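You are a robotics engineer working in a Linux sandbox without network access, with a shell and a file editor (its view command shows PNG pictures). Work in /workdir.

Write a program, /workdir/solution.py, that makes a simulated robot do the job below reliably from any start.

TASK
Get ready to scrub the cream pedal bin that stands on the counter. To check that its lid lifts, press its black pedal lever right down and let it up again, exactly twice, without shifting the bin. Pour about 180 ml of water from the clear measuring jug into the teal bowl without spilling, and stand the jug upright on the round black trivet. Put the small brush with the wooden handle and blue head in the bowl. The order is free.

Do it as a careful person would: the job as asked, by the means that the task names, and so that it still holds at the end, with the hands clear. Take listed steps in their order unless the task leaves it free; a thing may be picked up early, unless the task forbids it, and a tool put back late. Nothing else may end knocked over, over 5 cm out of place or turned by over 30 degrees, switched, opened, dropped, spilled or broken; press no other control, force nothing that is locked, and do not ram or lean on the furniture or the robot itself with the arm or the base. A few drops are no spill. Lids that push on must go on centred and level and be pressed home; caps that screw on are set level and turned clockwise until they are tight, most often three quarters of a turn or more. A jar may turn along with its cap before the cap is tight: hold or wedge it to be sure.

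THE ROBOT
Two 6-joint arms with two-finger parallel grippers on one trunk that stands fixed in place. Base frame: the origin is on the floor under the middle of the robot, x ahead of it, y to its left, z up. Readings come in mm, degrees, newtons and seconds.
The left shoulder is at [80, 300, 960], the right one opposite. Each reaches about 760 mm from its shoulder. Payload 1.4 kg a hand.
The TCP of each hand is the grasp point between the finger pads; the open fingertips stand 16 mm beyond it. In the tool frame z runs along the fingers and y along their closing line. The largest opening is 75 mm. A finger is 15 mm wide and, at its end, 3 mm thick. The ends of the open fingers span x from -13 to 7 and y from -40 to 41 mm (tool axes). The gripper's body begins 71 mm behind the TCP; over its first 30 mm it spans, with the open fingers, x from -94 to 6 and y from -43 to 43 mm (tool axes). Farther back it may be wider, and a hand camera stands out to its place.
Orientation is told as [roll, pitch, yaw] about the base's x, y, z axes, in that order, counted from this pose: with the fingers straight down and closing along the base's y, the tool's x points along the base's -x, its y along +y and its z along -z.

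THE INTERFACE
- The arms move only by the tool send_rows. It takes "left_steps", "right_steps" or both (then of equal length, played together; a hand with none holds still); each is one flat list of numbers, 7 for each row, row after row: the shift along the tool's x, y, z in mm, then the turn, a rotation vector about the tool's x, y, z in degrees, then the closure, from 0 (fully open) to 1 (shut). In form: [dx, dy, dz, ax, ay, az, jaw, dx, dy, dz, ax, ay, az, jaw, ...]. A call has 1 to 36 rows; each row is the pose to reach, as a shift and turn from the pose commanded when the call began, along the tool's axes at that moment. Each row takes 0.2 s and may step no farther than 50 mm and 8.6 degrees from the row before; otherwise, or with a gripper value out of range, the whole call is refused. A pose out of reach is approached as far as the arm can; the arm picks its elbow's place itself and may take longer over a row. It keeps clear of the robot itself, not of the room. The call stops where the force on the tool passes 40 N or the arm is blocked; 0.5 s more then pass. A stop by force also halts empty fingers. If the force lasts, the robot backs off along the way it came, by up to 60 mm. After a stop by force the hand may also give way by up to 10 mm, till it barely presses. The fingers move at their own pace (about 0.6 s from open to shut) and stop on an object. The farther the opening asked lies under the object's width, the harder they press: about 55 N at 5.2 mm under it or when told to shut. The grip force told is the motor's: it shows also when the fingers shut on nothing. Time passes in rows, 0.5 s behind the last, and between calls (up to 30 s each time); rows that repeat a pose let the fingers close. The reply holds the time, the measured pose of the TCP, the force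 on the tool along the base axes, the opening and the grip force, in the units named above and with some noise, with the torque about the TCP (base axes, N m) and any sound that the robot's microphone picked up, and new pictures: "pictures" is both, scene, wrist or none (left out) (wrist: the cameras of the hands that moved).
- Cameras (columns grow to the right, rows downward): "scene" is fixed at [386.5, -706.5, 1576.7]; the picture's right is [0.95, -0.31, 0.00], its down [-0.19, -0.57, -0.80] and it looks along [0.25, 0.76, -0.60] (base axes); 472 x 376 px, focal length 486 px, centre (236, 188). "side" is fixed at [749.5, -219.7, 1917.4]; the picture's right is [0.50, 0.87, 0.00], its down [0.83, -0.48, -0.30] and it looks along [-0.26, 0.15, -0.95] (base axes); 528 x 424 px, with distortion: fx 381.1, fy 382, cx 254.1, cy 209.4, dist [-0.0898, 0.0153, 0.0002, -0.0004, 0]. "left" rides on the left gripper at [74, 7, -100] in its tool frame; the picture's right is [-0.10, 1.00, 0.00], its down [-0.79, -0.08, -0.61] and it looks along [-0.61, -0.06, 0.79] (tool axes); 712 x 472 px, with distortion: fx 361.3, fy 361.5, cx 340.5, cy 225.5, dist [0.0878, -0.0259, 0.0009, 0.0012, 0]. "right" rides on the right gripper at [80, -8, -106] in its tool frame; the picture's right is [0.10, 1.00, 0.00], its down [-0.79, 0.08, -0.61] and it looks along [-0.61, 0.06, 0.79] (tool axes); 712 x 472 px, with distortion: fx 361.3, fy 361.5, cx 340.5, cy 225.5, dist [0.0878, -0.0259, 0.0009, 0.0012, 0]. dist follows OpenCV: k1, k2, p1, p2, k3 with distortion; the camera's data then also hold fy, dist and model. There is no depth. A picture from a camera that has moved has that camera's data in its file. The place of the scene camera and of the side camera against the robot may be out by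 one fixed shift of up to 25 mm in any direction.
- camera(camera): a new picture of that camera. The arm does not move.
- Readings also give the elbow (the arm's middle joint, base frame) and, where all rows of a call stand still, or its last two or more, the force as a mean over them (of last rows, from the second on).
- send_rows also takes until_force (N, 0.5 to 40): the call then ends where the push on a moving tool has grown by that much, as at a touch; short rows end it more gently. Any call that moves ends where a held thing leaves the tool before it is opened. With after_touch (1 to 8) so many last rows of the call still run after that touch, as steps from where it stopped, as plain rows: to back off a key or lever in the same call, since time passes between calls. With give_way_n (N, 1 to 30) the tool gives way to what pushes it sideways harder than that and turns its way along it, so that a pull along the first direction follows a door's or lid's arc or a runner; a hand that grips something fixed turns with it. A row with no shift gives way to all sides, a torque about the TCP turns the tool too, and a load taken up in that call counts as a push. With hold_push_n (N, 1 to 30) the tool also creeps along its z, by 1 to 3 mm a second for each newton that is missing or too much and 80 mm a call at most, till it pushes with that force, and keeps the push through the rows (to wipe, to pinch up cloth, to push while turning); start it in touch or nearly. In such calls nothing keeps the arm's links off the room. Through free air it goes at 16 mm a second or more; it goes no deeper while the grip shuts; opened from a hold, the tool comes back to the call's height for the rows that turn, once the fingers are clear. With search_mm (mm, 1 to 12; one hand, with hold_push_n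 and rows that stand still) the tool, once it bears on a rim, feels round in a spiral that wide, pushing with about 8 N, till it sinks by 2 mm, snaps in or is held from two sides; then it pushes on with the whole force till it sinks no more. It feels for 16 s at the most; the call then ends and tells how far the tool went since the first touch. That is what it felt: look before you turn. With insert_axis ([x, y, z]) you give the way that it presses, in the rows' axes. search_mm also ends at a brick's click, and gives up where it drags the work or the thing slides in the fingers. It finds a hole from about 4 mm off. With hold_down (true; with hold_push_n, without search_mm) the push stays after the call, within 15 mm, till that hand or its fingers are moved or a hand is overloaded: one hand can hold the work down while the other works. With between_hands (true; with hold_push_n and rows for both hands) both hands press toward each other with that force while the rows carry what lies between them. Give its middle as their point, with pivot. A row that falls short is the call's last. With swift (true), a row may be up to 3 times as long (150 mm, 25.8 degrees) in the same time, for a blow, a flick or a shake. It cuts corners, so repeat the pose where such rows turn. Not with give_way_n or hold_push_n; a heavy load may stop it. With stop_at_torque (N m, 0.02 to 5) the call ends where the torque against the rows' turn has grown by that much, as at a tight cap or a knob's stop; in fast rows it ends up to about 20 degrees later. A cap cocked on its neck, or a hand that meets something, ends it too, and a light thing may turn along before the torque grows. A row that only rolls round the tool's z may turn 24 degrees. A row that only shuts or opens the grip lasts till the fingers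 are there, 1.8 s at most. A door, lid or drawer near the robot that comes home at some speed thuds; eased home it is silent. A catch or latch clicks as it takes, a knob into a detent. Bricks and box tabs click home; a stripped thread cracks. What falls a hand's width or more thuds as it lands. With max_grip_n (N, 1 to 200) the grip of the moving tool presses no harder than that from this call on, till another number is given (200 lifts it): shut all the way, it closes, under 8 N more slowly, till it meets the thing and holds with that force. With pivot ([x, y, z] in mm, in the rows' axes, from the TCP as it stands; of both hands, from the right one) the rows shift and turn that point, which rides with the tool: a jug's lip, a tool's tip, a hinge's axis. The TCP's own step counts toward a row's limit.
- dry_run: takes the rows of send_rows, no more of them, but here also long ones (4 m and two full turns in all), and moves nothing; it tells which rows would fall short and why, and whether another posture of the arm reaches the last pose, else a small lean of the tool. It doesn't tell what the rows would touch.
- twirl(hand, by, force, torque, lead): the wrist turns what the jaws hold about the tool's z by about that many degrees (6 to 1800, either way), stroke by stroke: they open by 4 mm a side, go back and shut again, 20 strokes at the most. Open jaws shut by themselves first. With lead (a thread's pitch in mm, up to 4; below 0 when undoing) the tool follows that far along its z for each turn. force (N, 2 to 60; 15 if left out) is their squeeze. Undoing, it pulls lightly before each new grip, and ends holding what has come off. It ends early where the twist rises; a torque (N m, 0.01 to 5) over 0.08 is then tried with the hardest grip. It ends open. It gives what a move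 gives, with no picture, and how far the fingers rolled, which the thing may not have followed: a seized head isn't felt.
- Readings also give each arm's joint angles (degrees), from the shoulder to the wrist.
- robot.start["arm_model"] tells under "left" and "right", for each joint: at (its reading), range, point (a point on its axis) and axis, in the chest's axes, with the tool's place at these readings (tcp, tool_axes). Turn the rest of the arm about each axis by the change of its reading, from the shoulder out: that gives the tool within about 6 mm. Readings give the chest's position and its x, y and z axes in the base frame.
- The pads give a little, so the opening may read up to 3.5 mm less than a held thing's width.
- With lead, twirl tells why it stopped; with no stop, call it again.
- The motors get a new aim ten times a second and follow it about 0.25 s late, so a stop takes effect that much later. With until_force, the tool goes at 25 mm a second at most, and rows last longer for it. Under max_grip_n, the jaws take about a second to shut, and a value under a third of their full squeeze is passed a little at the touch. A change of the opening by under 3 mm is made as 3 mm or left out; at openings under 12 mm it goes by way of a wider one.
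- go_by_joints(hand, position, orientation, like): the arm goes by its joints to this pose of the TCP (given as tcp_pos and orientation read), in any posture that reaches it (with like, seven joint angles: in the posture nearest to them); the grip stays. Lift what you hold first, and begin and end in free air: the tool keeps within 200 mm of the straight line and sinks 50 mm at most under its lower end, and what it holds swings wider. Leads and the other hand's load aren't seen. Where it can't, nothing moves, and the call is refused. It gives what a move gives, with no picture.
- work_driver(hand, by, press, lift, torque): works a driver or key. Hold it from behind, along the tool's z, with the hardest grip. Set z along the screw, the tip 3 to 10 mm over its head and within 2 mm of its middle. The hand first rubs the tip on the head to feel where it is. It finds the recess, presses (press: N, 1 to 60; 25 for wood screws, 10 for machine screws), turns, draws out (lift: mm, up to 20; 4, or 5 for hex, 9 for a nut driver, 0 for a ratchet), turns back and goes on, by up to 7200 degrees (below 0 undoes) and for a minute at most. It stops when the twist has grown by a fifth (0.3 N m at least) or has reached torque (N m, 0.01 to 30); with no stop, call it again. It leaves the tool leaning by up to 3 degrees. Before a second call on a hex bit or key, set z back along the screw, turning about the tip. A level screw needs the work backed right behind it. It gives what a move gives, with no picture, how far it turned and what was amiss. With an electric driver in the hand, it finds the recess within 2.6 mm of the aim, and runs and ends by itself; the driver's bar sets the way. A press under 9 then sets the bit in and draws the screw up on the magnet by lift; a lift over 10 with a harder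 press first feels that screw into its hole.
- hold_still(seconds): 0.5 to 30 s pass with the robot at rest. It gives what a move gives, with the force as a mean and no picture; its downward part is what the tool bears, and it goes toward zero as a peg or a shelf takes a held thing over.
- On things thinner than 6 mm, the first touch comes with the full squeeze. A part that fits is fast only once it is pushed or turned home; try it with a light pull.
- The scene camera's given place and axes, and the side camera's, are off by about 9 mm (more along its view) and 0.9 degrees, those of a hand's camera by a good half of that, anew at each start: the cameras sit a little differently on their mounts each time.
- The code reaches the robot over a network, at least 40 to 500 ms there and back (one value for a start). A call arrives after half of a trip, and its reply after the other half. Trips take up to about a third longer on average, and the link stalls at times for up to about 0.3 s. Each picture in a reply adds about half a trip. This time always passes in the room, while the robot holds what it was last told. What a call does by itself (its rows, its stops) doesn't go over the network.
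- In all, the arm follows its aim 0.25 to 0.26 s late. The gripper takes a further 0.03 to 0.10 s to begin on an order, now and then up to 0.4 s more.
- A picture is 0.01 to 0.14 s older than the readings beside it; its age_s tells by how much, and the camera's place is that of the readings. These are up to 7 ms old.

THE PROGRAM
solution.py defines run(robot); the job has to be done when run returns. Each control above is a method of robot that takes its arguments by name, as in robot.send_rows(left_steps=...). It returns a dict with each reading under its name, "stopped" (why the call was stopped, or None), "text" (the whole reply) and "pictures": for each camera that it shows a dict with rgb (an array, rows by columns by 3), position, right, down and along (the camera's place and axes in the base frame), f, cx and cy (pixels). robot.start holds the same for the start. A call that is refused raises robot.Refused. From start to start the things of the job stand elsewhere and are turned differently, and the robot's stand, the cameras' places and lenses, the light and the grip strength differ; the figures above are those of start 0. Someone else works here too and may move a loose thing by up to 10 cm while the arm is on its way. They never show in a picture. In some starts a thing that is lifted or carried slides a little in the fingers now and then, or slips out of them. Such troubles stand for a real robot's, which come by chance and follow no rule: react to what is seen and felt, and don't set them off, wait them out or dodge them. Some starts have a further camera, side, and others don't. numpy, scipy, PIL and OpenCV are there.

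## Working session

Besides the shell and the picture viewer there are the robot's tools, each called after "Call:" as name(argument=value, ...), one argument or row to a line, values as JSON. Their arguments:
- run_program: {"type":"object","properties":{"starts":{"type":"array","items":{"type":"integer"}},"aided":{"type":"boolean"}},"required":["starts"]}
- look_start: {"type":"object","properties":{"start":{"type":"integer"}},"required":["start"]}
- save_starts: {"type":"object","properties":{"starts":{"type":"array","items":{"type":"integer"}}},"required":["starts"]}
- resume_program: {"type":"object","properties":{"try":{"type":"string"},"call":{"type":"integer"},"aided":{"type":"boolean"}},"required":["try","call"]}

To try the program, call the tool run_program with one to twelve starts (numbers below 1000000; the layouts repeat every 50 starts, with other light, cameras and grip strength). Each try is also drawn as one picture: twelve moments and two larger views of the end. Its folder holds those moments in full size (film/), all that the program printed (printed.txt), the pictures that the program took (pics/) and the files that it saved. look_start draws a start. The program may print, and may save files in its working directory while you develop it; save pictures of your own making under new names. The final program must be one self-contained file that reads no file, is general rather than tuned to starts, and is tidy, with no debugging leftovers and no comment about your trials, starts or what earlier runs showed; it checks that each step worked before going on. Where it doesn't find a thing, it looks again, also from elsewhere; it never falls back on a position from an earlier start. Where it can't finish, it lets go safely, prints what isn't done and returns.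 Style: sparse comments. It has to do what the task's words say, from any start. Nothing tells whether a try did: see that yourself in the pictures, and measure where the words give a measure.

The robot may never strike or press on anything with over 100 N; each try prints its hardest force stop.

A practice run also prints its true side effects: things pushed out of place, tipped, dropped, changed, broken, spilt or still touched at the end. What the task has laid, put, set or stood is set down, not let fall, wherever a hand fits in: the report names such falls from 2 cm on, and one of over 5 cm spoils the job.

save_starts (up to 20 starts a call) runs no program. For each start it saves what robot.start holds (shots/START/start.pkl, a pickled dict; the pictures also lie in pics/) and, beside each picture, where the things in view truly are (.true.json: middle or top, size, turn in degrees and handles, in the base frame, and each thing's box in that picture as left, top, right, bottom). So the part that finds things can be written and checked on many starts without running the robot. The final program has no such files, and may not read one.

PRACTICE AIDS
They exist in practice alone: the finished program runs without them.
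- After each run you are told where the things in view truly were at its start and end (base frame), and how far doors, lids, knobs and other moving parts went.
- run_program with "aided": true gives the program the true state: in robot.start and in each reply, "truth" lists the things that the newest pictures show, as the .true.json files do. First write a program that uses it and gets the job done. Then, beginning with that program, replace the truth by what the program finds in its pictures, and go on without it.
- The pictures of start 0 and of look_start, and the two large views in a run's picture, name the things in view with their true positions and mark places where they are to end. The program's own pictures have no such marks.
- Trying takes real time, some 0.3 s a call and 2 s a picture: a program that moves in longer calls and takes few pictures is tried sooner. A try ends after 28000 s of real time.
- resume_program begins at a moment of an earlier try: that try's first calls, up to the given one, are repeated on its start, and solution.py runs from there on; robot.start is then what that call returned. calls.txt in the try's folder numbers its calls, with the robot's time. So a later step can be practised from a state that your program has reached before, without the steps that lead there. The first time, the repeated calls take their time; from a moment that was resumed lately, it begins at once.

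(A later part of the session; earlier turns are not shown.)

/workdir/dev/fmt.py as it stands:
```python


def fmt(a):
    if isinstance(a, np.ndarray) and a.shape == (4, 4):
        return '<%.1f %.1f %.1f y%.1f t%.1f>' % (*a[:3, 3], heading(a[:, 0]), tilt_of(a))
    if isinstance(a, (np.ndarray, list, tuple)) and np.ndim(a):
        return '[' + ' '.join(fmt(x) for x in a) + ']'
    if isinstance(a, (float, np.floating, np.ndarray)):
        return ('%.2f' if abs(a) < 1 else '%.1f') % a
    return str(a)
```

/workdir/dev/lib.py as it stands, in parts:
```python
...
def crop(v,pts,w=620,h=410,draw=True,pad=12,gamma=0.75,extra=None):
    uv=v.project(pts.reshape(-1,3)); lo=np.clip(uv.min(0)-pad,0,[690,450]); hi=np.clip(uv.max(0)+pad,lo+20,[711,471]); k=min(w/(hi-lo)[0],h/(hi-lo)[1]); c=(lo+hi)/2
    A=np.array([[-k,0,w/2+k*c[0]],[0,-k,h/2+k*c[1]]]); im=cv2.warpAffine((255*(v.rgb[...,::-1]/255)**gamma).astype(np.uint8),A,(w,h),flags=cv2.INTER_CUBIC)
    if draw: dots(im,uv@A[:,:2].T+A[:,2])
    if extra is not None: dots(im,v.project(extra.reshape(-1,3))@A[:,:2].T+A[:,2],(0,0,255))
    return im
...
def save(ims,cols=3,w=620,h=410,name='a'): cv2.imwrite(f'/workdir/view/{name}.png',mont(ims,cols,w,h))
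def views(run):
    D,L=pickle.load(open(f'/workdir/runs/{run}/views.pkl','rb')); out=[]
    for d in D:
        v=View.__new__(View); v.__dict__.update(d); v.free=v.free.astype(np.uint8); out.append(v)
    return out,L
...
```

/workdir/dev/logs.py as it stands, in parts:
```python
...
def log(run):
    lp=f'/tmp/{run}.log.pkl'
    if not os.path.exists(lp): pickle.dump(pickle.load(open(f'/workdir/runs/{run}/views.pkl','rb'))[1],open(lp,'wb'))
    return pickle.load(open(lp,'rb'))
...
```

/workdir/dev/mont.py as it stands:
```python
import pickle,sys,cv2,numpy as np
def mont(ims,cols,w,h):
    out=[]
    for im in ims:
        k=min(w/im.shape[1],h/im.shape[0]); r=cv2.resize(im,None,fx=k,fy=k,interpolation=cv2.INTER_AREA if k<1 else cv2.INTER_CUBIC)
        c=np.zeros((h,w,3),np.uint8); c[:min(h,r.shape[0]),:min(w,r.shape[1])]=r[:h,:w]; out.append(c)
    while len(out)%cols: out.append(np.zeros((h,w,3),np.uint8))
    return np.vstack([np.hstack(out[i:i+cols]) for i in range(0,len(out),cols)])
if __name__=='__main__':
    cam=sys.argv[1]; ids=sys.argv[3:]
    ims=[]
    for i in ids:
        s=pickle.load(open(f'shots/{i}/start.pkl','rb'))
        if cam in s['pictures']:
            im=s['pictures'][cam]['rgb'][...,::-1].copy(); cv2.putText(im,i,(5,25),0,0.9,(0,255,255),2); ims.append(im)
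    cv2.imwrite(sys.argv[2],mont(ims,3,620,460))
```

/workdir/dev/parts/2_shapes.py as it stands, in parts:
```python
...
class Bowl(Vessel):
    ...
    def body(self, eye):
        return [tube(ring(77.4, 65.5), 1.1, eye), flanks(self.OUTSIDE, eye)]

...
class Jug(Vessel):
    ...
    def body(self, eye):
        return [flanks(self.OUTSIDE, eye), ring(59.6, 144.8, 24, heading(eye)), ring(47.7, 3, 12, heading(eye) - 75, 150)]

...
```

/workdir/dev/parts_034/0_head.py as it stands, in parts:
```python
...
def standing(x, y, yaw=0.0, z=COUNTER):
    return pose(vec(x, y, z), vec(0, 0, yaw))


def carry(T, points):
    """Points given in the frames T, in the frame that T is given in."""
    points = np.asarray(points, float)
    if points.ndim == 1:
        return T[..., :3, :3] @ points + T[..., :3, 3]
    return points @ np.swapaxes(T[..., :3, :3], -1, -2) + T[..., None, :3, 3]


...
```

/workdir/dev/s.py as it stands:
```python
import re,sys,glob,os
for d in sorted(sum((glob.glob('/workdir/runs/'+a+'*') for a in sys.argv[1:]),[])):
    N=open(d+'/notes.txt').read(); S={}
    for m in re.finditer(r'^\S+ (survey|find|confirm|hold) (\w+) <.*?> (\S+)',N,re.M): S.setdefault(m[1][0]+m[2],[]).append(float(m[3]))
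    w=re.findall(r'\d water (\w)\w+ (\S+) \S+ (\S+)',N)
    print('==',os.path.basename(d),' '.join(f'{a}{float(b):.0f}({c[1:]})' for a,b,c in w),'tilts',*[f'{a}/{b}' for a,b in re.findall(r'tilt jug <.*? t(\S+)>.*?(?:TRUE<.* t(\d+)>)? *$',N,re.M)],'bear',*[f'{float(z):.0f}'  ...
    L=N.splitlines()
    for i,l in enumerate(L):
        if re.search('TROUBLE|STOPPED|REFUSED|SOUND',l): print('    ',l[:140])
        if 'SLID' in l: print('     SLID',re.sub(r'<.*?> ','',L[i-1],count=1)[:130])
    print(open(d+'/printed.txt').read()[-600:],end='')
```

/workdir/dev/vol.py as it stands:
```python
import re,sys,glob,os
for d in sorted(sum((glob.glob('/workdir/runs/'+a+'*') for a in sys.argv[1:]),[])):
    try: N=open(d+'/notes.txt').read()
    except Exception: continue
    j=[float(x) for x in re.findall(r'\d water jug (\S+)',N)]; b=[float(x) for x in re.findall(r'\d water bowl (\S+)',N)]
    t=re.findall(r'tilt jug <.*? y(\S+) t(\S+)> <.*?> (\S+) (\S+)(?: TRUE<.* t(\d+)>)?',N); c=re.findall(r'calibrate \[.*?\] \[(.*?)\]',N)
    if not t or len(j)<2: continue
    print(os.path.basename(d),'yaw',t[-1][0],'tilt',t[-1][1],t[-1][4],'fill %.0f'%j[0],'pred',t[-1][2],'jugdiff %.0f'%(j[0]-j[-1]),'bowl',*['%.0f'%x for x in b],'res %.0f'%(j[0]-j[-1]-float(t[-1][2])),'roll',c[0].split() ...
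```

Call:
run_program(
  starts=[155,158,74,75,76,78,79,67],
  aided=true,
)

```text
start 155: the program ran to its end; ended at 395 s after 229 calls; force stops 0; side effects: none; picture: runs/034_start155/film.png
truly, at the start (base frame, mm): pedal middle [570.0, 250.0, 954.0], turned to -0.0 degrees (shut 0.0, open 6.0); measuring jug middle [735.0, -267.0, 987.0], turned 97.0 degrees; teal bowl middle [630.0, 30.0, 949.0], turned -90.0 degrees; trivet top [560.0, -190.0, 933.0], turned -90.0 degrees; pastry brush middle [550.0, -48.0, 921.0], turned 0.0 degrees; trivet middle [560.0, -190.0, 924.0], turned -90.0 degrees; pedal bin middle [720.0, 250.0, 1087.0], turned -90.0 degrees; mushroom gills middle [563.0, -534.0, 940.0], turned -90.0 degrees; mushroom gills middle [562.0, -556.0, 940.0], turned -90.0 degrees; front right burner knob middle [574.0, 620.0, 848.0], turned to 0.0 degrees (shut 0.0, open 190.0); mushroom gills middle [609.0, -524.0, 940.0], turned -90.0 degrees; mushroom gills middle [566.0, -572.0, 940.0], turned -90.0 degrees; portobello mushroom middle [590.0, -550.0, 933.0], turned -90.0 degrees; mushroom stem middle [590.0, -550.0, 951.0], turned -90.0 degrees; mushroom gills middle [617.0, -534.0, 940.0], turned -90.0 degrees; top kitchen unit drawer middle [788.0, 244.0, 790.0], slid to 0.0 (shut 0.0, open 635.0)
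truly, at the end (base frame, mm): pedal middle [570.0, 250.0, 954.0], turned to -0.0 degrees (shut 0.0, open 6.0); measuring jug middle [551.0, -190.0, 1005.0], turned 146.0 degrees; teal bowl middle [630.0, 30.0, 949.0], turned -90.0 degrees; trivet top [560.0, -190.0, 933.0], turned -90.0 degrees; pastry brush middle [591.0, 52.0, 977.0], turned -30.0 degrees; mushroom gills middle [563.0, -534.0, 940.0], turned -90.0 degrees; mushroom gills middle [562.0, -556.0, 940.0], turned -90.0 degrees; mushroom gills middle [571.0, -524.0, 940.0], turned -90.0 degrees; mushroom gills middle [566.0, -572.0, 940.0], turned -90.0 degrees; mushroom gills middle [590.0, -521.0, 940.0], turned -90.0 degrees; mushroom stem middle [590.0, -550.0, 951.0], turned -90.0 degrees; mushroom gills middle [578.0, -578.0, 940.0], turned -90.0 degrees; portobello mushroom middle [590.0, -550.0, 933.0], turned -90.0 degrees; mushroom gills middle [609.0, -524.0, 940.0], turned -90.0 degrees; mushroom gills middle [602.0, -578.0, 940.0], turned -90.0 degrees; mushroom gills middle [617.0, -534.0, 940.0], turned -90.0 degrees
truly, parts that move: pedal turns from 0 (shut) to 6 (open) degrees: -0 at the start, -0 to 6.5 on the way, -0 at the end; front right burner knob turns from 0 (shut) to 190 (open) degrees: 0 at the start, 0 to 0 on the way, 0 at the end; top kitchen unit drawer slides from 0 (shut) to 635 (open) mm: 0 at the start, 0 to 0 on the way, 0 at the end; left pot cupboard door turns from 0 (shut) to 108 (open) degrees: 0 at the start, 0 to 0 on the way, 0 at the end; pedal bin lid turns from 0 (shut) to 94 (open) degrees: -0 at the start, -0 to -0 on the way, -0 at the end; second kitchen unit drawer slides from 0 (shut) to 635 (open) mm: 0 at the start, 0 to 0 on the way, 0 at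 the end

start 158: the program ran to its end; ended at 416 s after 170 calls; force stops 0; side effects: none; picture: runs/034_start158/film.png
truly, at the start (base frame, mm): pedal middle [470.0, 250.0, 954.0], turned to -0.0 degrees (shut 0.0, open 6.0); measuring jug middle [617.0, -169.0, 987.0], turned 89.0 degrees; teal bowl middle [530.0, 30.0, 949.0], turned -90.0 degrees; trivet top [439.0, -214.0, 933.0], turned 83.0 degrees; pastry brush middle [450.0, -48.0, 921.0], turned 0.0 degrees; trivet middle [439.0, -214.0, 924.0], turned 83.0 degrees; mushroom gills middle [471.0, -524.0, 940.0], turned -90.0 degrees; mushroom gills middle [463.0, -534.0, 940.0], turned -90.0 degrees; mushroom gills middle [490.0, -521.0, 940.0], turned -90.0 degrees; mushroom gills middle [462.0, -556.0, 940.0], turned -90.0 degrees; mushroom gills middle [509.0, -524.0, 940.0], turned -90.0 degrees; mushroom gills middle [466.0, -572.0, 940.0], turned -90.0 degrees; portobello mushroom middle [490.0, -550.0, 933.0], turned -90.0 degrees; mushroom stem middle [490.0, -550.0, 951.0], turned -90.0 degrees; mushroom gills middle [517.0, -534.0, 940.0], turned -90.0 degrees; mushroom gills middle [478.0, -578.0, 940.0], turned -90.0 degrees
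truly, at the end (base frame, mm): pedal middle [470.0, 250.0, 954.0], turned to -0.0 degrees (shut 0.0, open 6.0); measuring jug middle [435.0, -208.0, 1005.0], turned 141.0 degrees; teal bowl middle [530.0, 30.0, 949.0], turned -90.0 degrees; trivet top [439.0, -214.0, 933.0], turned 83.0 degrees; pastry brush middle [491.0, 52.0, 977.0], turned -29.0 degrees; mushroom gills middle [463.0, -534.0, 940.0], turned -90.0 degrees; mushroom gills middle [471.0, -524.0, 940.0], turned -90.0 degrees; mushroom gills middle [462.0, -556.0, 940.0], turned -90.0 degrees; mushroom gills middle [490.0, -521.0, 940.0], turned -90.0 degrees; mushroom gills middle [466.0, -572.0, 940.0], turned -90.0 degrees; mushroom stem middle [490.0, -550.0, 951.0], turned -90.0 degrees; portobello mushroom middle [490.0, -550.0, 933.0], turned -90.0 degrees; mushroom gills middle [509.0, -524.0, 940.0], turned -90.0 degrees; mushroom gills middle [478.0, -578.0, 940.0], turned -90.0 degrees; mushroom gills middle [517.0, -534.0, 940.0], turned -90.0 degrees; mushroom gills middle [502.0, -578.0, 940.0], turned -90.0 degrees
truly, parts that move: pedal turns from 0 (shut) to 6 (open) degrees: -0 at the start, -0 to 6.5 on the way, -0 at the end; pedal bin lid turns from 0 (shut) to 94 (open) degrees: -0 at the start, -0 to -0 on the way, -0 at the end; front right burner knob turns from 0 (shut) to 190 (open) degrees: 0 at the start, 0 to 0 on the way, 0 at the end; top kitchen unit drawer slides from 0 (shut) to 635 (open) mm: 0 at the start, 0 to 0 on the way, 0 at the end; second kitchen unit drawer slides from 0 (shut) to 635 (open) mm: 0 at the start, 0 to 0 on the way, 0 at the end; back right burner knob turns from 0 (shut) to 190 (open) degrees: 0 at the start, 0 to 0 on the way, 0 at the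 end

start 74: the program ran to its end; ended at 381 s after 202 calls; force stops 0; side effects: none; picture: runs/034_start74/film.png
truly, at the start (base frame, mm): pedal middle [520.0, 200.0, 954.0], turned to -0.0 degrees (shut 0.0, open 6.0); measuring jug middle [680.0, -215.0, 987.0], turned -90.0 degrees; teal bowl middle [580.0, -20.0, 949.0], turned -90.0 degrees; trivet top [500.0, -306.0, 933.0], turned -170.0 degrees; pastry brush middle [452.0, -22.0, 921.0], turned -83.0 degrees; trivet middle [500.0, -306.0, 924.0], turned -170.0 degrees; front right burner knob middle [524.0, 570.0, 848.0], turned to 0.0 degrees (shut 0.0, open 190.0); mushroom gills middle [521.0, -574.0, 940.0], turned -90.0 degrees; mushroom gills middle [513.0, -584.0, 940.0], turned -90.0 degrees; mushroom gills middle [540.0, -571.0, 940.0], turned -90.0 degrees; mushroom gills middle [512.0, -606.0, 940.0], turned -90.0 degrees; mushroom gills middle [559.0, -574.0, 940.0], turned -90.0 degrees; portobello mushroom middle [540.0, -600.0, 933.0], turned -90.0 degrees; mushroom stem middle [540.0, -600.0, 951.0], turned -90.0 degrees; pedal bin middle [670.0, 200.0, 1087.0], turned -90.0 degrees; mushroom gills middle [567.0, -584.0, 940.0], turned -90.0 degrees
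truly, at the end (base frame, mm): pedal middle [520.0, 200.0, 954.0], turned to -0.0 degrees (shut 0.0, open 6.0); measuring jug middle [516.0, -320.0, 1005.0], turned -60.0 degrees; teal bowl middle [580.0, -20.0, 949.0], turned -90.0 degrees; trivet top [500.0, -306.0, 933.0], turned -170.0 degrees; pastry brush middle [541.0, 0.0, 977.0], turned -30.0 degrees; trivet middle [500.0, -306.0, 924.0], turned -170.0 degrees; mushroom gills middle [513.0, -584.0, 940.0], turned -90.0 degrees; mushroom gills middle [521.0, -574.0, 940.0], turned -90.0 degrees; mushroom gills middle [512.0, -606.0, 940.0], turned -90.0 degrees; mushroom gills middle [540.0, -571.0, 940.0], turned -90.0 degrees; mushroom gills middle [516.0, -622.0, 940.0], turned -90.0 degrees; mushroom stem middle [540.0, -600.0, 951.0], turned -90.0 degrees; mushroom gills middle [559.0, -574.0, 940.0], turned -90.0 degrees; portobello mushroom middle [540.0, -600.0, 933.0], turned -90.0 degrees; mushroom gills middle [528.0, -628.0, 940.0], turned -90.0 degrees; mushroom gills middle [567.0, -584.0, 940.0], turned -90.0 degrees
truly, parts that move: pedal turns from 0 (shut) to 6 (open) degrees: -0 at the start, -0 to 6.5 on the way, -0 at the end; front right burner knob turns from 0 (shut) to 190 (open) degrees: 0 at the start, 0 to 0 on the way, 0 at the end; left pot cupboard door turns from 0 (shut) to 108 (open) degrees: 0 at the start, 0 to 0 on the way, 0 at the end; pedal bin lid turns from 0 (shut) to 94 (open) degrees: -0 at the start, -0 to -0 on the way, -0 at the end; top kitchen unit drawer slides from 0 (shut) to 635 (open) mm: 0 at the start, 0 to 0 on the way, 0 at the end; second kitchen unit drawer slides from 0 (shut) to 635 (open) mm: 0 at the start, 0 to 0 on the way, 0 at the end

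start 75: the program ran to its end; ended at 380 s after 160 calls; force stops 0; side effects: none; picture: runs/034_start75/film.png
truly, at the start (base frame, mm): pedal middle [470.0, 250.0, 954.0], turned to -0.0 degrees (shut 0.0, open 6.0); measuring jug middle [630.0, -165.0, 987.0], turned -90.0 degrees; teal bowl middle [530.0, 30.0, 949.0], turned -90.0 degrees; trivet top [445.0, -218.0, 933.0], turned -10.0 degrees; pastry brush middle [450.0, -48.0, 921.0], turned 0.0 degrees; trivet middle [445.0, -218.0, 924.0], turned -10.0 degrees; mushroom gills middle [471.0, -524.0, 940.0], turned -90.0 degrees; mushroom gills middle [463.0, -534.0, 940.0], turned -90.0 degrees; mushroom gills middle [490.0, -521.0, 940.0], turned -90.0 degrees; mushroom gills middle [462.0, -556.0, 940.0], turned -90.0 degrees; mushroom gills middle [509.0, -524.0, 940.0], turned -90.0 degrees; mushroom gills middle [466.0, -572.0, 940.0], turned -90.0 degrees; portobello mushroom middle [490.0, -550.0, 933.0], turned -90.0 degrees; mushroom stem middle [490.0, -550.0, 951.0], turned -90.0 degrees; mushroom gills middle [517.0, -534.0, 940.0], turned -90.0 degrees; mushroom gills middle [478.0, -578.0, 940.0], turned -90.0 degrees
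truly, at the end (base frame, mm): pedal middle [470.0, 250.0, 954.0], turned to -0.0 degrees (shut 0.0, open 6.0); measuring jug middle [463.0, -231.0, 1005.0], turned -62.0 degrees; teal bowl middle [530.0, 30.0, 949.0], turned -90.0 degrees; trivet top [445.0, -218.0, 933.0], turned -10.0 degrees; pastry brush middle [492.0, 53.0, 977.0], turned -30.0 degrees; mushroom gills middle [463.0, -534.0, 940.0], turned -90.0 degrees; mushroom gills middle [471.0, -524.0, 940.0], turned -90.0 degrees; mushroom gills middle [462.0, -556.0, 940.0], turned -90.0 degrees; mushroom gills middle [490.0, -521.0, 940.0], turned -90.0 degrees; mushroom gills middle [466.0, -572.0, 940.0], turned -90.0 degrees; mushroom stem middle [490.0, -550.0, 951.0], turned -90.0 degrees; portobello mushroom middle [490.0, -550.0, 933.0], turned -90.0 degrees; mushroom gills middle [509.0, -524.0, 940.0], turned -90.0 degrees; mushroom gills middle [478.0, -578.0, 940.0], turned -90.0 degrees; mushroom gills middle [517.0, -534.0, 940.0], turned -90.0 degrees; mushroom gills middle [502.0, -578.0, 940.0], turned -90.0 degrees
truly, parts that move: pedal turns from 0 (shut) to 6 (open) degrees: -0 at the start, -0 to 6.5 on the way, -0 at the end; pedal bin lid turns from 0 (shut) to 94 (open) degrees: -0 at the start, -0 to -0 on the way, -0 at the end; top kitchen unit drawer slides from 0 (shut) to 635 (open) mm: 0 at the start, 0 to 0 on the way, 0 at the end; second kitchen unit drawer slides from 0 (shut) to 635 (open) mm: 0 at the start, 0 to 0 on the way, 0 at the end

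start 76: the program ran to its end; ended at 382 s after 248 calls; force stops 0; side effects: none; picture: runs/034_start76/film.png
truly, at the start (base frame, mm): pedal middle [570.0, 350.0, 954.0], turned to -0.0 degrees (shut 0.0, open 6.0); measuring jug middle [730.0, -65.0, 987.0], turned -90.0 degrees; teal bowl middle [630.0, 130.0, 949.0], turned -90.0 degrees; trivet top [544.0, -167.0, 933.0], turned -90.0 degrees; pastry brush middle [550.0, 52.0, 921.0], turned 0.0 degrees; trivet middle [544.0, -167.0, 924.0], turned -90.0 degrees; mushroom gills middle [563.0, -434.0, 940.0], turned -90.0 degrees; mushroom gills middle [571.0, -424.0, 940.0], turned -90.0 degrees; mushroom gills middle [562.0, -456.0, 940.0], turned -90.0 degrees; mushroom gills middle [590.0, -421.0, 940.0], turned -90.0 degrees; mushroom gills middle [566.0, -472.0, 940.0], turned -90.0 degrees; portobello mushroom middle [590.0, -450.0, 933.0], turned -90.0 degrees; mushroom gills middle [609.0, -424.0, 940.0], turned -90.0 degrees; mushroom stem middle [590.0, -450.0, 951.0], turned -90.0 degrees; mushroom gills middle [578.0, -478.0, 940.0], turned -90.0 degrees; mushroom gills middle [617.0, -434.0, 940.0], turned -90.0 degrees
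truly, at the end (base frame, mm): pedal middle [570.0, 350.0, 954.0], turned to -0.0 degrees (shut 0.0, open 6.0); measuring jug middle [563.0, -181.0, 1005.0], turned -71.0 degrees; teal bowl middle [630.0, 130.0, 949.0], turned -90.0 degrees; trivet top [544.0, -167.0, 933.0], turned -90.0 degrees; pastry brush middle [588.0, 147.0, 977.0], turned -19.0 degrees; mushroom gills middle [562.0, -456.0, 940.0], turned -90.0 degrees; mushroom gills middle [563.0, -434.0, 940.0], turned -90.0 degrees; mushroom gills middle [566.0, -472.0, 940.0], turned -90.0 degrees; mushroom gills middle [571.0, -424.0, 940.0], turned -90.0 degrees; mushroom gills middle [578.0, -478.0, 940.0], turned -90.0 degrees; mushroom stem middle [590.0, -450.0, 951.0], turned -90.0 degrees; mushroom gills middle [590.0, -421.0, 940.0], turned -90.0 degrees; portobello mushroom middle [590.0, -450.0, 933.0], turned -90.0 degrees; mushroom gills middle [602.0, -478.0, 940.0], turned -90.0 degrees; mushroom gills middle [609.0, -424.0, 940.0], turned -90.0 degrees; mushroom gills middle [614.0, -472.0, 940.0], turned -90.0 degrees
truly, parts that move: pedal turns from 0 (shut) to 6 (open) degrees: -0 at the start, -0 to 6.5 on the way, -0 at the end; pedal bin lid turns from 0 (shut) to 94 (open) degrees: -0 at the start, -0 to -0 on the way, -0 at the end; top kitchen unit drawer slides from 0 (shut) to 635 (open) mm: 0 at the start, 0 to 0 on the way, 0 at the end

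start 78: the program ran to its end; ended at 412 s after 175 calls; force stops 0; side effects: none; picture: runs/034_start78/film.png
truly, at the start (base frame, mm): pedal middle [470.0, 250.0, 954.0], turned to -0.0 degrees (shut 0.0, open 6.0); measuring jug middle [630.0, -165.0, 987.0], turned -90.0 degrees; teal bowl middle [530.0, 30.0, 949.0], turned -90.0 degrees; trivet top [451.0, -206.0, 933.0], turned -98.0 degrees; pastry brush middle [450.0, -48.0, 921.0], turned 0.0 degrees; trivet middle [451.0, -206.0, 924.0], turned -98.0 degrees; pedal bin middle [620.0, 250.0, 1087.0], turned -90.0 degrees; front right burner knob middle [474.0, 620.0, 848.0], turned to 0.0 degrees (shut 0.0, open 190.0); left pot cupboard door middle [417.0, -284.0, 518.0], turned to 0.0 degrees (shut 0.0, open 108.0); top kitchen unit drawer middle [688.0, 244.0, 790.0], slid to 0.0 (shut 0.0, open 635.0)
truly, at the end (base frame, mm): pedal middle [470.0, 250.0, 954.0], turned to -0.0 degrees (shut 0.0, open 6.0); measuring jug middle [467.0, -218.0, 1005.0], turned -59.0 degrees; teal bowl middle [530.0, 30.0, 949.0], turned -90.0 degrees; trivet top [451.0, -206.0, 933.0], turned -98.0 degrees; pastry brush middle [491.0, 53.0, 977.0], turned -29.0 degrees; mushroom gills middle [463.0, -534.0, 940.0], turned -90.0 degrees; mushroom gills middle [471.0, -524.0, 940.0], turned -90.0 degrees; mushroom gills middle [462.0, -556.0, 940.0], turned -90.0 degrees; mushroom gills middle [490.0, -521.0, 940.0], turned -90.0 degrees; mushroom gills middle [466.0, -572.0, 940.0], turned -90.0 degrees; mushroom stem middle [490.0, -550.0, 951.0], turned -90.0 degrees; portobello mushroom middle [490.0, -550.0, 933.0], turned -90.0 degrees; mushroom gills middle [509.0, -524.0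, 940.0], turned -90.0 degrees; mushroom gills middle [478.0, -578.0, 940.0], turned -90.0 degrees; mushroom gills middle [517.0, -534.0, 940.0], turned -90.0 degrees; mushroom gills middle [502.0, -578.0, 940.0], turned -90.0 degrees
truly, parts that move: pedal turns from 0 (shut) to 6 (open) degrees: -0 at the start, -0 to 6.5 on the way, -0 at the end; front right burner knob turns from 0 (shut) to 190 (open) degrees: 0 at the start, 0 to 0 on the way, 0 at the end; left pot cupboard door turns from 0 (shut) to 108 (open) degrees: 0 at the start, 0 to 0 on the way, 0 at the end; top kitchen unit drawer slides from 0 (shut) to 635 (open) mm: 0 at the start, 0 to 0 on the way, 0 at the end; pedal bin lid turns from 0 (shut) to 94 (open) degrees: -0 at the start, -0 to -0 on the way, -0 at the end; second kitchen unit drawer slides from 0 (shut) to 635 (open) mm: 0 at the start, 0 to 0 on the way, 0 at the end; kitchen scale tare button slides from 0 (shut) to 2 (open) mm: -0 at the start, -0 to -0 on the way, -0 at the end; kitchen timer dial turns from 0 (shut) to 355 (open) degrees: 0 at the start, 0 to 0 on the way, 0 at the end

start 79: the program ran to its end; ended at 383 s after 211 calls; force stops 0; side effects: none; picture: runs/034_start79/film.png
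truly, at the start (base frame, mm): pedal middle [570.0, 250.0, 954.0], turned to -0.0 degrees (shut 0.0, open 6.0); measuring jug middle [752.0, -182.0, 987.0], turned -90.0 degrees; teal bowl middle [630.0, 30.0, 949.0], turned -90.0 degrees; trivet top [572.0, -283.0, 933.0], turned -99.0 degrees; pastry brush middle [550.0, -48.0, 921.0], turned 0.0 degrees; trivet middle [572.0, -283.0, 924.0], turned -99.0 degrees; mushroom gills middle [571.0, -524.0, 940.0], turned -90.0 degrees; mushroom gills middle [563.0, -534.0, 940.0], turned -90.0 degrees; mushroom gills middle [590.0, -521.0, 940.0], turned -90.0 degrees; mushroom gills middle [562.0, -556.0, 940.0], turned -90.0 degrees; mushroom gills middle [609.0, -524.0, 940.0], turned -90.0 degrees; portobello mushroom middle [590.0, -550.0, 933.0], turned -90.0 degrees; mushroom stem middle [590.0, -550.0, 951.0], turned -90.0 degrees; mushroom gills middle [566.0, -572.0, 940.0], turned -90.0 degrees; mushroom gills middle [617.0, -534.0, 940.0], turned -90.0 degrees; mushroom gills middle [578.0, -578.0, 940.0], turned -90.0 degrees
truly, at the end (base frame, mm): pedal middle [570.0, 250.0, 954.0], turned to -0.0 degrees (shut 0.0, open 6.0); measuring jug middle [586.0, -300.0, 1005.0], turned -71.0 degrees; teal bowl middle [630.0, 30.0, 949.0], turned -90.0 degrees; trivet top [572.0, -283.0, 933.0], turned -99.0 degrees; pastry brush middle [592.0, 53.0, 977.0], turned -30.0 degrees; mushroom gills middle [563.0, -534.0, 940.0], turned -90.0 degrees; mushroom gills middle [562.0, -556.0, 940.0], turned -90.0 degrees; mushroom gills middle [571.0, -524.0, 940.0], turned -90.0 degrees; mushroom gills middle [566.0, -572.0, 940.0], turned -90.0 degrees; mushroom gills middle [590.0, -521.0, 940.0], turned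 -90.0 degrees; mushroom stem middle [590.0, -550.0, 951.0], turned -90.0 degrees; mushroom gills middle [578.0, -578.0, 940.0], turned -90.0 degrees; portobello mushroom middle [590.0, -550.0, 933.0], turned -90.0 degrees; trivet middle [572.0, -283.0, 924.0], turned -99.0 degrees; mushroom gills middle [609.0, -524.0, 940.0], turned -90.0 degrees; mushroom gills middle [602.0, -578.0, 940.0], turned -90.0 degrees
truly, parts that move: pedal turns from 0 (shut) to 6 (open) degrees: -0 at the start, -0 to 6.5 on the way, -0 at the end; pedal bin lid turns from 0 (shut) to 94 (open) degrees: -0 at the start, -0 to -0 on the way, -0 at the end; top kitchen unit drawer slides from 0 (shut) to 635 (open) mm: 0 at the start, 0 to 0 on the way, 0 at the end; second kitchen unit drawer slides from 0 (shut) to 635 (open) mm: 0 at the start, 0 to 0 on the way, 0 at the end

start 67: the program ran to its end; ended at 451 s after 196 calls; force stops 0; side effects: none; picture: runs/034_start67/film.png
truly, at the start (base frame, mm): pedal middle [570.0, 250.0, 954.0], turned to -0.0 degrees (shut 0.0, open 6.0); measuring jug middle [728.0, -207.0, 987.0], turned -95.0 degrees; teal bowl middle [630.0, 30.0, 949.0], turned -90.0 degrees; trivet top [534.0, -174.0, 933.0], turned -1.0 degrees; pastry brush middle [550.0, -48.0, 921.0], turned 0.0 degrees; trivet middle [534.0, -174.0, 924.0], turned -1.0 degrees; pedal bin middle [720.0, 250.0, 1087.0], turned -90.0 degrees; mushroom gills middle [571.0, -524.0, 940.0], turned -90.0 degrees; mushroom gills middle [563.0, -534.0, 940.0], turned -90.0 degrees; mushroom gills middle [590.0, -521.0, 940.0], turned -90.0 degrees; mushroom gills middle [562.0, -556.0, 940.0], turned -90.0 degrees; front right burner knob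 middle [574.0, 620.0, 848.0], turned to 0.0 degrees (shut 0.0, open 190.0); mushroom gills middle [609.0, -524.0, 940.0], turned -90.0 degrees; mushroom gills middle [566.0, -572.0, 940.0], turned -90.0 degrees; portobello mushroom middle [590.0, -550.0, 933.0], turned -90.0 degrees; mushroom stem middle [590.0, -550.0, 951.0], turned -90.0 degrees
truly, at the end (base frame, mm): pedal middle [570.0, 250.0, 954.0], turned to -0.0 degrees (shut 0.0, open 6.0); measuring jug middle [537.0, -197.0, 1005.0], turned -100.0 degrees; teal bowl middle [630.0, 30.0, 949.0], turned -90.0 degrees; trivet top [534.0, -174.0, 933.0], turned -1.0 degrees; pastry brush middle [591.0, 53.0, 977.0], turned -30.0 degrees; mushroom gills middle [563.0, -534.0, 940.0], turned -90.0 degrees; mushroom gills middle [562.0, -556.0, 940.0], turned -90.0 degrees; mushroom gills middle [571.0, -524.0, 940.0], turned -90.0 degrees; mushroom gills middle [566.0, -572.0, 940.0], turned -90.0 degrees; mushroom gills middle [590.0, -521.0, 940.0], turned -90.0 degrees; mushroom stem middle [590.0, -550.0, 951.0], turned -90.0 degrees; mushroom gills middle [578.0, -578.0, 940.0], turned -90.0 degrees; portobello mushroom middle [590.0, -550.0, 933.0], turned -90.0 degrees; mushroom gills middle [609.0, -524.0, 940.0], turned -90.0 degrees; mushroom gills middle [602.0, -578.0, 940.0], turned -90.0 degrees; mushroom gills middle [617.0, -534.0, 940.0], turned -90.0 degrees
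truly, parts that move: pedal turns from 0 (shut) to 6 (open) degrees: -0 at the start, -0 to 6.5 on the way, -0 at the end; front right burner knob turns from 0 (shut) to 190 (open) degrees: 0 at the start, 0 to 0 on the way, 0 at the end; pedal bin lid turns from 0 (shut) to 94 (open) degrees: -0 at the start, -0 to -0 on the way, -0 at the end; top kitchen unit drawer slides from 0 (shut) to 635 (open) mm: 0 at the start, 0 to 0 on the way, 0 at the end; second kitchen unit drawer slides from 0 (shut) to 635 (open) mm: 0 at the start, 0 to 0 on the way, 0 at the end
```

```bash
cd /workdir && python dev/s.py 034 && python dev/vol.py 034
```

```text
== 034_start155 j241(.31) j63(.33) b175(.54) tilts 73.8/74 76.8/77 bear -1 -29 7 -1 -29 7 inbowl 0.34 low: cbowl0.22 cpu 87 time 395.3 
     SLID 164/28 hold jug 0.38 0 [0.38 -1.1 -4.7] [1.9 0.55 -0.57] TRUE<566 -198 960 y-32 t1>
== 034_start158 j292(.32) j120(.18) b172(.57) tilts 69.7/70 71.5/72 bear -2 -30 8 -2 -30 8 inbowl 0.38 low: cjug0.28 cbowl0.2 cpu 97 time 416.1 
     79/25 TROUBLE the bowl is no longer where it was 
== 034_start67 j230(.31) j59(.32) b186(.49) tilts 75.1/75 77.9/78 bear -2 -29 8 -1 -29 8 inbowl 0.36 low: hjug0.28 cpu 88 time 451.0 
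     SLID 108/24 hold jug 0.28 0.15 [0.13 -0.64 -8.0] [-0.85 -0.71 1.8] TRUE<674 -103 1046 y-69 t54>
== 034_start74 j254(.29) j74(.32) b182(.49) tilts 72.6/74 75.2/76 bear -2 -29 7 -1 -29 9 inbowl 0.38 low: hjug0.27 hbrush0.24 cpu 88 time 381.1 
     SLID 103/24 hold jug 0.30 0.18 [0.00 1.3 -7.7] [-1.7 -0.16 0.84] TRUE<646 -144 1045 y-58 t53>
== 034_start75 j255(.29) j79(.34) b182(.58) tilts 72.5/73 75.2/75 bear -1 -29 9 -1 -29 9 inbowl 0.41 low: cpu 87 time 380.0 
     121/39 TROUBLE the right arm fell short 
== 034_start76 j280(.31) j105(.32) b176(.52) tilts 70.7/71 72.7/73 bear -3 -30 5 -2 -30 7 inbowl 0.41 low: cpu 87 time 382.1 
== 034_start78 j236(.28) j59(.35) b183(.56) tilts 74.6/75 77.3/78 bear -1 -29 11 -1 -29 9 inbowl 0.40 low: hjug0.22 cpu 90 time 411.5 
== 034_start79 j278(.31) j107(.33) b176(.48) tilts 70.7/71 72.7/73 bear -2 -30 3 -2 -30 7 inbowl 0.39 low: hjug0.22 hbrush0.28 cpu 89 time 382.6 
034_start155 yaw -42.1 tilt 76.8 77 fill 241 pred 182.2 jugdiff 178 bowl 175 res -4 roll -4.3 1
034_start158 yaw -31.3 tilt 71.5 72 fill 292 pred 177.9 jugdiff 172 bowl 172 res -6 roll -0.44 0
034_start67 yaw 113.7 tilt 77.9 78 fill 230 pred 180.0 jugdiff 171 bowl 186 res -9 roll 2.4 1
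034_start74 yaw 122.5 tilt 75.2 76 fill 254 pred 180.3 jugdiff 180 bowl 182 res -0 roll -5.5 1
034_start75 yaw 121.1 tilt 75.2 75 fill 255 pred 181.0 jugdiff 176 bowl 182 res -6 roll -1.0 0
034_start76 yaw 111.1 tilt 72.7 73 fill 280 pred 181.2 jugdiff 174 bowl 176 res -7 roll -3.8 0
034_start78 yaw 120.2 tilt 77.3 78 fill 236 pred 180.9 jugdiff 177 bowl 183 res -4 roll 0.75 0
034_start79 yaw 111.5 tilt 72.7 73 fill 278 pred 179.5 jugdiff 170 bowl 176 res -9 roll -2.3 0
```

```bash
cd /workdir && grep -n -B12 -A8 "TROUBLE" runs/034_start158/notes.txt | cut -c1-190; echo; grep -n -B8 -A14 "TROUBLE" runs/034_start75/notes.txt | cut -c1-190; cat dev/logs.py | head -30; cat dev/t60.py
```

```text
59-67/21 relocate: few 44 
60-67/21 confirm bowl <531.1 22.5 911.8 y-0.0 t0.0> 0.37 4.6 [0.48 0.43 0.27 0.30] TRUE<530 30 949 y-90 t0>
61-67/21 route right 6 [32.8 35.8] 4 
62-70/22 hold jug <385.6 109.9 947.2 y-28.9 t2.9> 0.29 0.29 [0.40 -0.80 -2.3] [2.9 0.65 1.1] TRUE<380 105 946 y-29 t1>
63-74/22 look_at bowl left 0.71 -60.0 21.0 1.7 6.0 
64-75/23 relocate: few 27 
65-75/23 confirm bowl <531.9 20.9 910.9 y0.0 t0.0> 0.31 2.0 [0.40 0.35 0.19 0.30] TRUE<530 30 949 y-90 t0>
66-77/24 hold jug <376.0 111.7 993.3 y-28.1 t51.6> 0.34 0.34 [0.27 -3.1 0.32] [0.85 0.85 1.6] TRUE<410 89 1047 y150 t51>
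67-78/24 look_at bowl left 0.50 -60.0 21.0 1.7 6.0 
68-79/25 relocate left [0.13 0.01 -0.11 -0.24 -0.24 -0.37] 52 37 0.23 [0.29 -0.14 0.23] 
69-79/25 confirm bowl <542.6 13.0 909.5 y0.0 t0.0> 0.23 15.1 [0.26 0.19 0.16 0.30] TRUE<530 30 949 y-90 t0>
70-79/25 confirm bowl <545.6 9.5 907.4 y-0.0 t0.0> 0.23 19.9 WIDE TRUE<530 30 949 y-90 t0>
71:79/25 TROUBLE the bowl is no longer where it was 
72-82/25 STEP pouring 180 ml into the bowl 
73-82/25 look_at bowl left 0.71 -60.0 21.0 1.7 6.0 
74-83/26 relocate: few 25 
75-83/26 look_at bowl left 0.71 -60.0 14.0 1.7 -6.0 
76-83/26 route left 0 [35.8 32.2] 2 
77-85/27 relocate left [-0.09 -0.01 -0.12 0.10 -0.18 0.02] 162 106 0.20 [0.17 -0.72 0.37] 
78-85/27 find bowl <532.8 22.9 914.4 y-0.0 t0.0> 0.30 [0.39 0.31 0.20 0.31] TRUE<530 30 949 y-90 t0>
79-85/27 pour <-0.0 -0.0 0.0 y-30.0 t0.0> 40.3 

108-115/37 route left 0 [41.3 89.9] 2 
109-117/38 relocate left [0.25 0.06 -0.03 -0.11 -0.27 0.03] 381 151 0.16 [1.3 0.52 -0.16] 
110-117/38 find bowl <532.2 33.5 915.4 y0.0 t0.0> 0.39 [0.46 0.54 0.25 0.33] TRUE<530 30 949 y-90 t0>
111-117/38 look_at brush left 1.0 10.0 28.0 1.1 17.0 
112-117/38 route left 0 [89.9 61.3] 2 
113-119/39 relocate left [-0.01 0.02 -0.03 0.08 -0.01 0.01] 344 157 0.15 [-0.16 0.13 0.01] 
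114-119/39 look_at brush right 1.0 50.0 28.0 1.7 17.0 
115-119/39 route right 0 [76.5 32.1] 2 
116:121/39 TROUBLE the right arm fell short 
117-123/39 STEP putting the brush in the bowl 
118-123/39 look_at bowl left 1.0 0.00 35.0 1.1 17.0 
119-123/39 route left 0 [47.8 89.9] 2 
120-125/40 relocate left [-0.20 0.01 -0.00 -0.03 -0.04 -0.05] 409 121 0.15 [-0.89 -1.1 -0.07] 
121-125/40 look_at bowl left 1.0 -40.0 35.0 1.1 17.0 
122-125/40 route left 0 [89.9 40.5] 2 
123-127/41 relocate left [-0.05 -0.09 0.01 0.12 0.27 -0.04] 519 297 0.16 [-0.68 0.26 0.60] 
124-127/41 find bowl <532.2 33.5 915.4 y0.0 t0.0> 0.39 [0.46 0.52 0.25 0.33] TRUE<530 30 949 y-90 t0>
125-127/41 look_at brush right 1.0 20.0 42.0 1.1 6.0 
126-127/41 route right 1 [73.9 33.2] 3 
127-129/42 relocate right [-0.12 0.05 -0.03 0.13 -0.21 -0.17] 332 285 0.17 [0.51 -1.0 -0.03] 
128-129/42 look_at brush right 1.0 40.0 35.0 1.7 17.0 
129-129/42 route right 0 [33.2 97.8] 2 
130-131/43 relocate right [0.20 0.04 0.01 -0.07 -0.01 -0.09] 228 118 0.21 [0.38 0.44 -0.13] 
import pickle,glob,os,sys
def log(run):
    lp=f'/tmp/{run}.log.pkl'
    if not os.path.exists(lp): pickle.dump(pickle.load(open(f'/workdir/runs/{run}/views.pkl','rb'))[1],open(lp,'wb'))
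    return pickle.load(open(lp,'rb'))
def runs(*pre): return [os.path.basename(os.path.dirname(p)) for a in pre for p in sorted(glob.glob(f'/workdir/runs/{a}*/views.pkl'))]
from lib import *
V,L=views(sys.argv[1]); a,b=int(sys.argv[2]),int(sys.argv[3]); names=sys.argv[4:] or ['jug']
for i in range(a,min(b,len(L))):
    n,k,r=L[i]; j=[x for x in r.get('truth') or [] if any(m in x['name'] for m in names) and 'centre' in x]; h=k.get('hand','right')
    T=forward(k['base'],k['q']) if 'q' in k else None
    print(i+1,n[:4],r.get('t'),h[:1],fmt(T) if T is not None else '',fmt(forward(k['base'],k['aim'])) if 'q' in k else '',r.get(h+'_width'),r.get(h+'_ft_force'),*['%.0f,%.0f,%.0f y%.0f t%.0f'%(*x['centre'],x['yaw'],x['tilt']) for x in j], fmt(k['trim']) if 'trim' in k else '')
```

```bash
cd /workdir/dev && cat lib.py | head -60; python - <<'E'
from lib import *
from logs import log
L=log('034_start75')
for i in (119,120,121):
    n,k,r=L[i]; print(n, fmt(k.get('aim')), fmt(k.get('q'))); print(r['text'][:700]); print()
E
```

```text
import glob,pickle,sys,time
for _f in sorted(glob.glob('/workdir/dev/parts/*.py')): exec(compile(open(_f).read(),_f,'exec'))
from mont import mont
exec(open('/workdir/dev/fmt.py').read())
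QUIET=[False]
def note(*a):
    if not QUIET[0]: print(*map(fmt,a))
np.set_printoptions(precision=1,suppress=True,linewidth=200)
def load(run,tags=None):
    out=[]
    for tag,r,c in pickle.load(open(f'/workdir/runs/{run}/log.pkl','rb')):
        if 'left_tcp_pos' in r: last=r
        for n,p in r['pictures'].items():
            if n in('left','right') and (tags is None or tag in tags) and tag!='start':
                v=View(p); v.hand=n; v.tag=tag; v.truth={x['name']:x for x in r.get('truth',[]) if 'centre' in x}; out.append(v)
                v.joints=inverse(BASES[n],read_pose(last,n)); v.mount=inv(read_pose(last,n))@v.T; v.width=last[n+'_width']
    return out
def hide_hand(v):
    for s in(1,-1): v.hide((FINGER+v.width/2*Y)*vec(1,s,1),v.mount)
    v.hide(PALM,v.mount)
def cal(n):
    V=load(f'004_start{n}',['move']); C=pickle.load(open(f'/workdir/dev/cal_004_start{n}.pkl','rb'))[1]; M=pickle.load(open('/workdir/dev/ties.pkl','rb'))[n][3]
    for v,c,m in zip(V,C,M): v.T=c; v.mount=m; hide_hand(v)
    return V
def start_truth(n):
    import json
    t={}
    for c in('scene','side'):
        for x in json.load(open(f'/workdir/shots/{n%50}/pics/000_{c}.true.json'))['things']:
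            t[x['name']]=dict(x,centre=x.get('centre',x.get('top')))
    j=t['measuring jug']; az=wrap(j['yaw']+180)
    return dict(jug=np.r_[np.array(j['centre'][:2])+16.5*vec(cos(az),sin(az)),az],bowl=np.array(t['teal bowl']['centre'][:2]),trivet=np.r_[t['trivet']['centre'][:2],t['trivet']['yaw']],brush=np.r_[t['pastry brush']['centre'][:2],t['pastry brush']['yaw']],bin=np.array(t['pedal']['centre'][:2])+[150,0])
def rect(v,P):
    uv=np.clip(v.project(P),-9,9999).astype(np.float32); return cv2.remap(v.rgb[...,::-1].copy(),uv[...,0],uv[...,1],cv2.INTER_CUBIC)
def dots(im,uv,col=(0,255,255),k=1):
    for u in np.clip(((uv.reshape(-1,2)+.5)*k-.5),-5000,5000): cv2.circle(im,(int(u[0]*16),int(u[1]*16)),12,col,-1,cv2.LINE_AA,4)
def crop(v,pts,w=620,h=410,draw=True,pad=12,gamma=0.75,extra=None):
    uv=v.project(pts.reshape(-1,3)); lo=np.clip(uv.min(0)-pad,0,[690,450]); hi=np.clip(uv.max(0)+pad,lo+20,[711,471]); k=min(w/(hi-lo)[0],h/(hi-lo)[1]); c=(lo+hi)/2
    A=np.array([[-k,0,w/2+k*c[0]],[0,-k,h/2+k*c[1]]]); im=cv2.warpAffine((255*(v.rgb[...,::-1]/255)**gamma).astype(np.uint8),A,(w,h),flags=cv2.INTER_CUBIC)
    if draw: dots(im,uv@A[:,:2].T+A[:,2])
    if extra is not None: dots(im,v.project(extra.reshape(-1,3))@A[:,:2].T+A[:,2],(0,0,255))
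    return im
def plane(v,o,a,b,ra,rb,k=4,tick=10,gamma=.75):
    A,B=np.meshgrid(np.arange(*ra,1/k),np.arange(rb[1],rb[0],-1/k)); im=rect(v,o+A[...,None]*a+B[...,None]*b); im=(255*(im/255)**gamma).astype(np.uint8)
    for x in range(ra[0],ra[1],tick):
        for y in range(rb[0],rb[1],tick): cv2.circle(im,(int((x-ra[0])*k),int((rb[1]-y)*k)),2 if x%50==0 and y%50==0 else 1,(0,0,255) if x==0 or y==0 else (0,255,255),-1)
    return im
def save(ims,cols=3,w=620,h=410,name='a'): cv2.imwrite(f'/workdir/view/{name}.png',mont(ims,cols,w,h))
def views(run):
    D,L=pickle.load(open(f'/workdir/runs/{run}/views.pkl','rb')); out=[]
    for d in D:
        v=View.__new__(View); v.__dict__.update(d); v.free=v.free.astype(np.uint8); out.append(v)
    return out,L
View.shows=lambda s,p:sample(s.free,s.project(p))
send_rows None None
t: 299.2
left_tcp_pos: [329.2, -76.6, 1021.5]
left_orientation: [-0.6, -39.4, 8.0]
left_ft_force: [0.1, 2.9, -0.4]
left_torque: [0.0, 0.07, -0.03]
left_width: 75.0
left_gripper_force: 0.0
left_joint angles: [62.8, 34.9, 0.0, 52.2, 77.1, 126.6, 65.2]
left_elbow: [138.1, 148.1, 1177.0]
right_tcp_pos: [298.7, -255.5, 1089.7]
right_orientation: [1.5, -37.1, 45.2]
right_ft_force: [2.2, -1.2, 2.3]
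right_torque: [-0.05, 0.01, -0.01]
right_width: 75.0
right_gripper_force: 0.0
right_joint angles: [-1.4, -19.0, 0.0, 98.0, 74.6, 62.9, -40.6]
right_elbow: [-6.1, -297.9, 1210.2]
right hand out of reach, approached as far as the arm can: row 5 (row 5: the arm would meet the other arm; short by 26.0 mm and

go_by_joints [-0.95 -19.2 84.0 87.3 27.1 -41.7] [-1.0 -19.2 84.0 87.3 27.1 -41.7]
t: 300.1
left_tcp_pos: [329.2, -76.6, 1021.4]
left_orientation: [-0.6, -39.4, 8.0]
left_ft_force: [-0.6, 2.8, -0.6]
left_torque: [0.02, 0.06, -0.09]
left_width: 75.0
left_gripper_force: 0.0
left_joint angles: [62.8, 34.9, 0.0, 52.2, 77.1, 126.6, 65.2]
left_elbow: [138.1, 148.1, 1177.0]
right_tcp_pos: [298.8, -255.8, 1089.7]
right_orientation: [1.5, -37.1, 45.1]
right_ft_force: [0.6, -0.6, 0.0]
right_torque: [0.01, -0.02, -0.02]
right_width: 75.0
right_gripper_force: 0.2
right_joint angles: [-1.5, -19.0, 0.0, 98.0, 74.6, 62.9, -40.6]
right_elbow: [-6.1, -297.9, 1210.2]
chest position: [-0.1, -0.1, 960.1]
chest axes: [[1.0, 0.0, 0.0], [0.0, 1.0, 0.0], [0.0, 0.0, 1.0]]

send_rows [-62.8 35.8 37.0 92.6 39.2 -67.6] [-63.0 35.2 38.0 92.1 38.7 -67.5]
t: 301.7
left_tcp_pos: [329.2, -76.6, 1021.4]
left_orientation: [-0.6, -39.4, 8.0]
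left_ft_force: [-0.6, 3.0, -0.8]
left_mean force: [-0.7, 2.38, -0.3]
left_torque: [0.0, 0.07, -0.01]
left_width: 75.0
left_gripper_force: 0.1
left_joint angles: [62.8, 34.9, 0.0, 52.2, 77.1, 126.6, 65.2]
left_elbow: [138.1, 148.1, 1177.0]
right_tcp_pos: [298.8, -255.8, 1089.7]
right_orientation: [1.5, -37.1, 45.1]
right_ft_force: [-0.3, 0.3, 0.1]
right_mean force: [0.36, -0.31, 0.18]
right_torque: [0.0, -0.02, -0.01]
right_width: 75.0
right_gripper_force: 0.0
right_joint angles: [-1.5, -19.0, 0.0, 98.0, 74.6, 62.9, -40.6]
right_elbow: [-6.1, -297.9, 1210.2]
left joints allow a turn about the tool's z of: [0.0,
```

```bash
cd /workdir/dev && python - <<'E'
from lib import *
V,L=views('034_start158')
b=Bowl(); ims=[]
for i,T in ((21,standing(531.1,22.5,0,911.8)),(23,standing(531.9,20.9,0,910.9)),(25,standing(542.6,13,0,909.5))):
    v=V[i]; eye=carry(inv(T),v.eye); pts=np.concatenate([carry(T,o[0]) for o in b.body(eye)])
    ims.append(crop(v,pts,420,300,pad=60))
save(ims,3,420,300)
E
grep -n "confirm bowl\|find bowl\|look_at bowl" ../runs/034_start158/notes.txt | cut -c1-130
```

```text
30:44/13 look_at bowl right 1.0 30.0 35.0 1.1 17.0 
33:46/14 look_at bowl right 1.0 70.0 28.0 1.1 17.0 
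36:48/15 find bowl <534.2 24.9 914.2 y-0.0 t0.0> 0.36 [0.42 0.43 0.26 0.31] TRUE<530 30 949 y-90 t0>
57:65/20 look_at bowl left 1.0 -60.0 21.0 1.7 6.0 
60:67/21 confirm bowl <531.1 22.5 911.8 y-0.0 t0.0> 0.37 4.6 [0.48 0.43 0.27 0.30] TRUE<530 30 949 y-90 t0>
63:74/22 look_at bowl left 0.71 -60.0 21.0 1.7 6.0 
65:75/23 confirm bowl <531.9 20.9 910.9 y0.0 t0.0> 0.31 2.0 [0.40 0.35 0.19 0.30] TRUE<530 30 949 y-90 t0>
67:78/24 look_at bowl left 0.50 -60.0 21.0 1.7 6.0 
69:79/25 confirm bowl <542.6 13.0 909.5 y0.0 t0.0> 0.23 15.1 [0.26 0.19 0.16 0.30] TRUE<530 30 949 y-90 t0>
70:79/25 confirm bowl <545.6 9.5 907.4 y-0.0 t0.0> 0.23 19.9 WIDE TRUE<530 30 949 y-90 t0>
73:82/25 look_at bowl left 0.71 -60.0 21.0 1.7 6.0 
75:83/26 look_at bowl left 0.71 -60.0 14.0 1.7 -6.0 
78:85/27 find bowl <532.8 22.9 914.4 y-0.0 t0.0> 0.30 [0.39 0.31 0.20 0.31] TRUE<530 30 949 y-90 t0>
80:85/27 look_at bowl left 0.71 -60.0 21.0 1.7 17.0 
83:87/28 confirm bowl <534.4 22.0 913.9 y-0.0 t0.0> 0.31 2.0 [0.40 0.35 0.19 0.30] TRUE<530 30 949 y-90 t0>
86:90/29 look_at bowl left 0.71 -60.0 21.0 1.7 17.0 
88:91/30 confirm bowl <534.4 21.7 913.8 y-0.0 t0.0> 0.31 0.37 [0.38 0.36 0.20 0.31] TRUE<530 30 949 y-90 t0>
90:93/31 look_at bowl left 0.50 -60.0 21.0 1.7 17.0 
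92:94/32 confirm bowl <531.1 25.4 915.4 y-0.0 t0.0> 0.20 5.0 [0.26 0.12 0.15 0.28] TRUE<530 30 949 y-90 t0>
93:94/32 confirm bowl <526.7 29.6 917.4 y-0.0 t0.0> 0.21 11.4 WIDE TRUE<530 30 949 y-90 t0>
122:125/41 look_at bowl left 1.0 -40.0 35.0 1.1 17.0 
125:127/42 look_at bowl left 1.0 10.0 28.0 0.90 17.0 
128:129/43 find bowl <532.8 23.6 915.9 y-0.0 t0.0> 0.36 [0.41 0.49 0.23 0.33] TRUE<530 30 949 y-90 t0>
131:129/43 look_at bowl left 1.0 -10.0 35.0 1.1 17.0 
134:131/44 look_at bowl left 1.0 -40.0 35.0 1.1 17.0 
137:133/45 find bowl <532.9 23.3 915.2 y-0.0 t0.0> 0.37 [0.42 0.49 0.25 0.33] TRUE<530 30 949 y-90 t0>
161:158/52 confirm bowl <535.2 22.0 914.1 y-0.0 t0.0> 0.35 2.8 [0.40 0.47 0.30 0.23] TRUE<530 30 949 y-90 t0>
```

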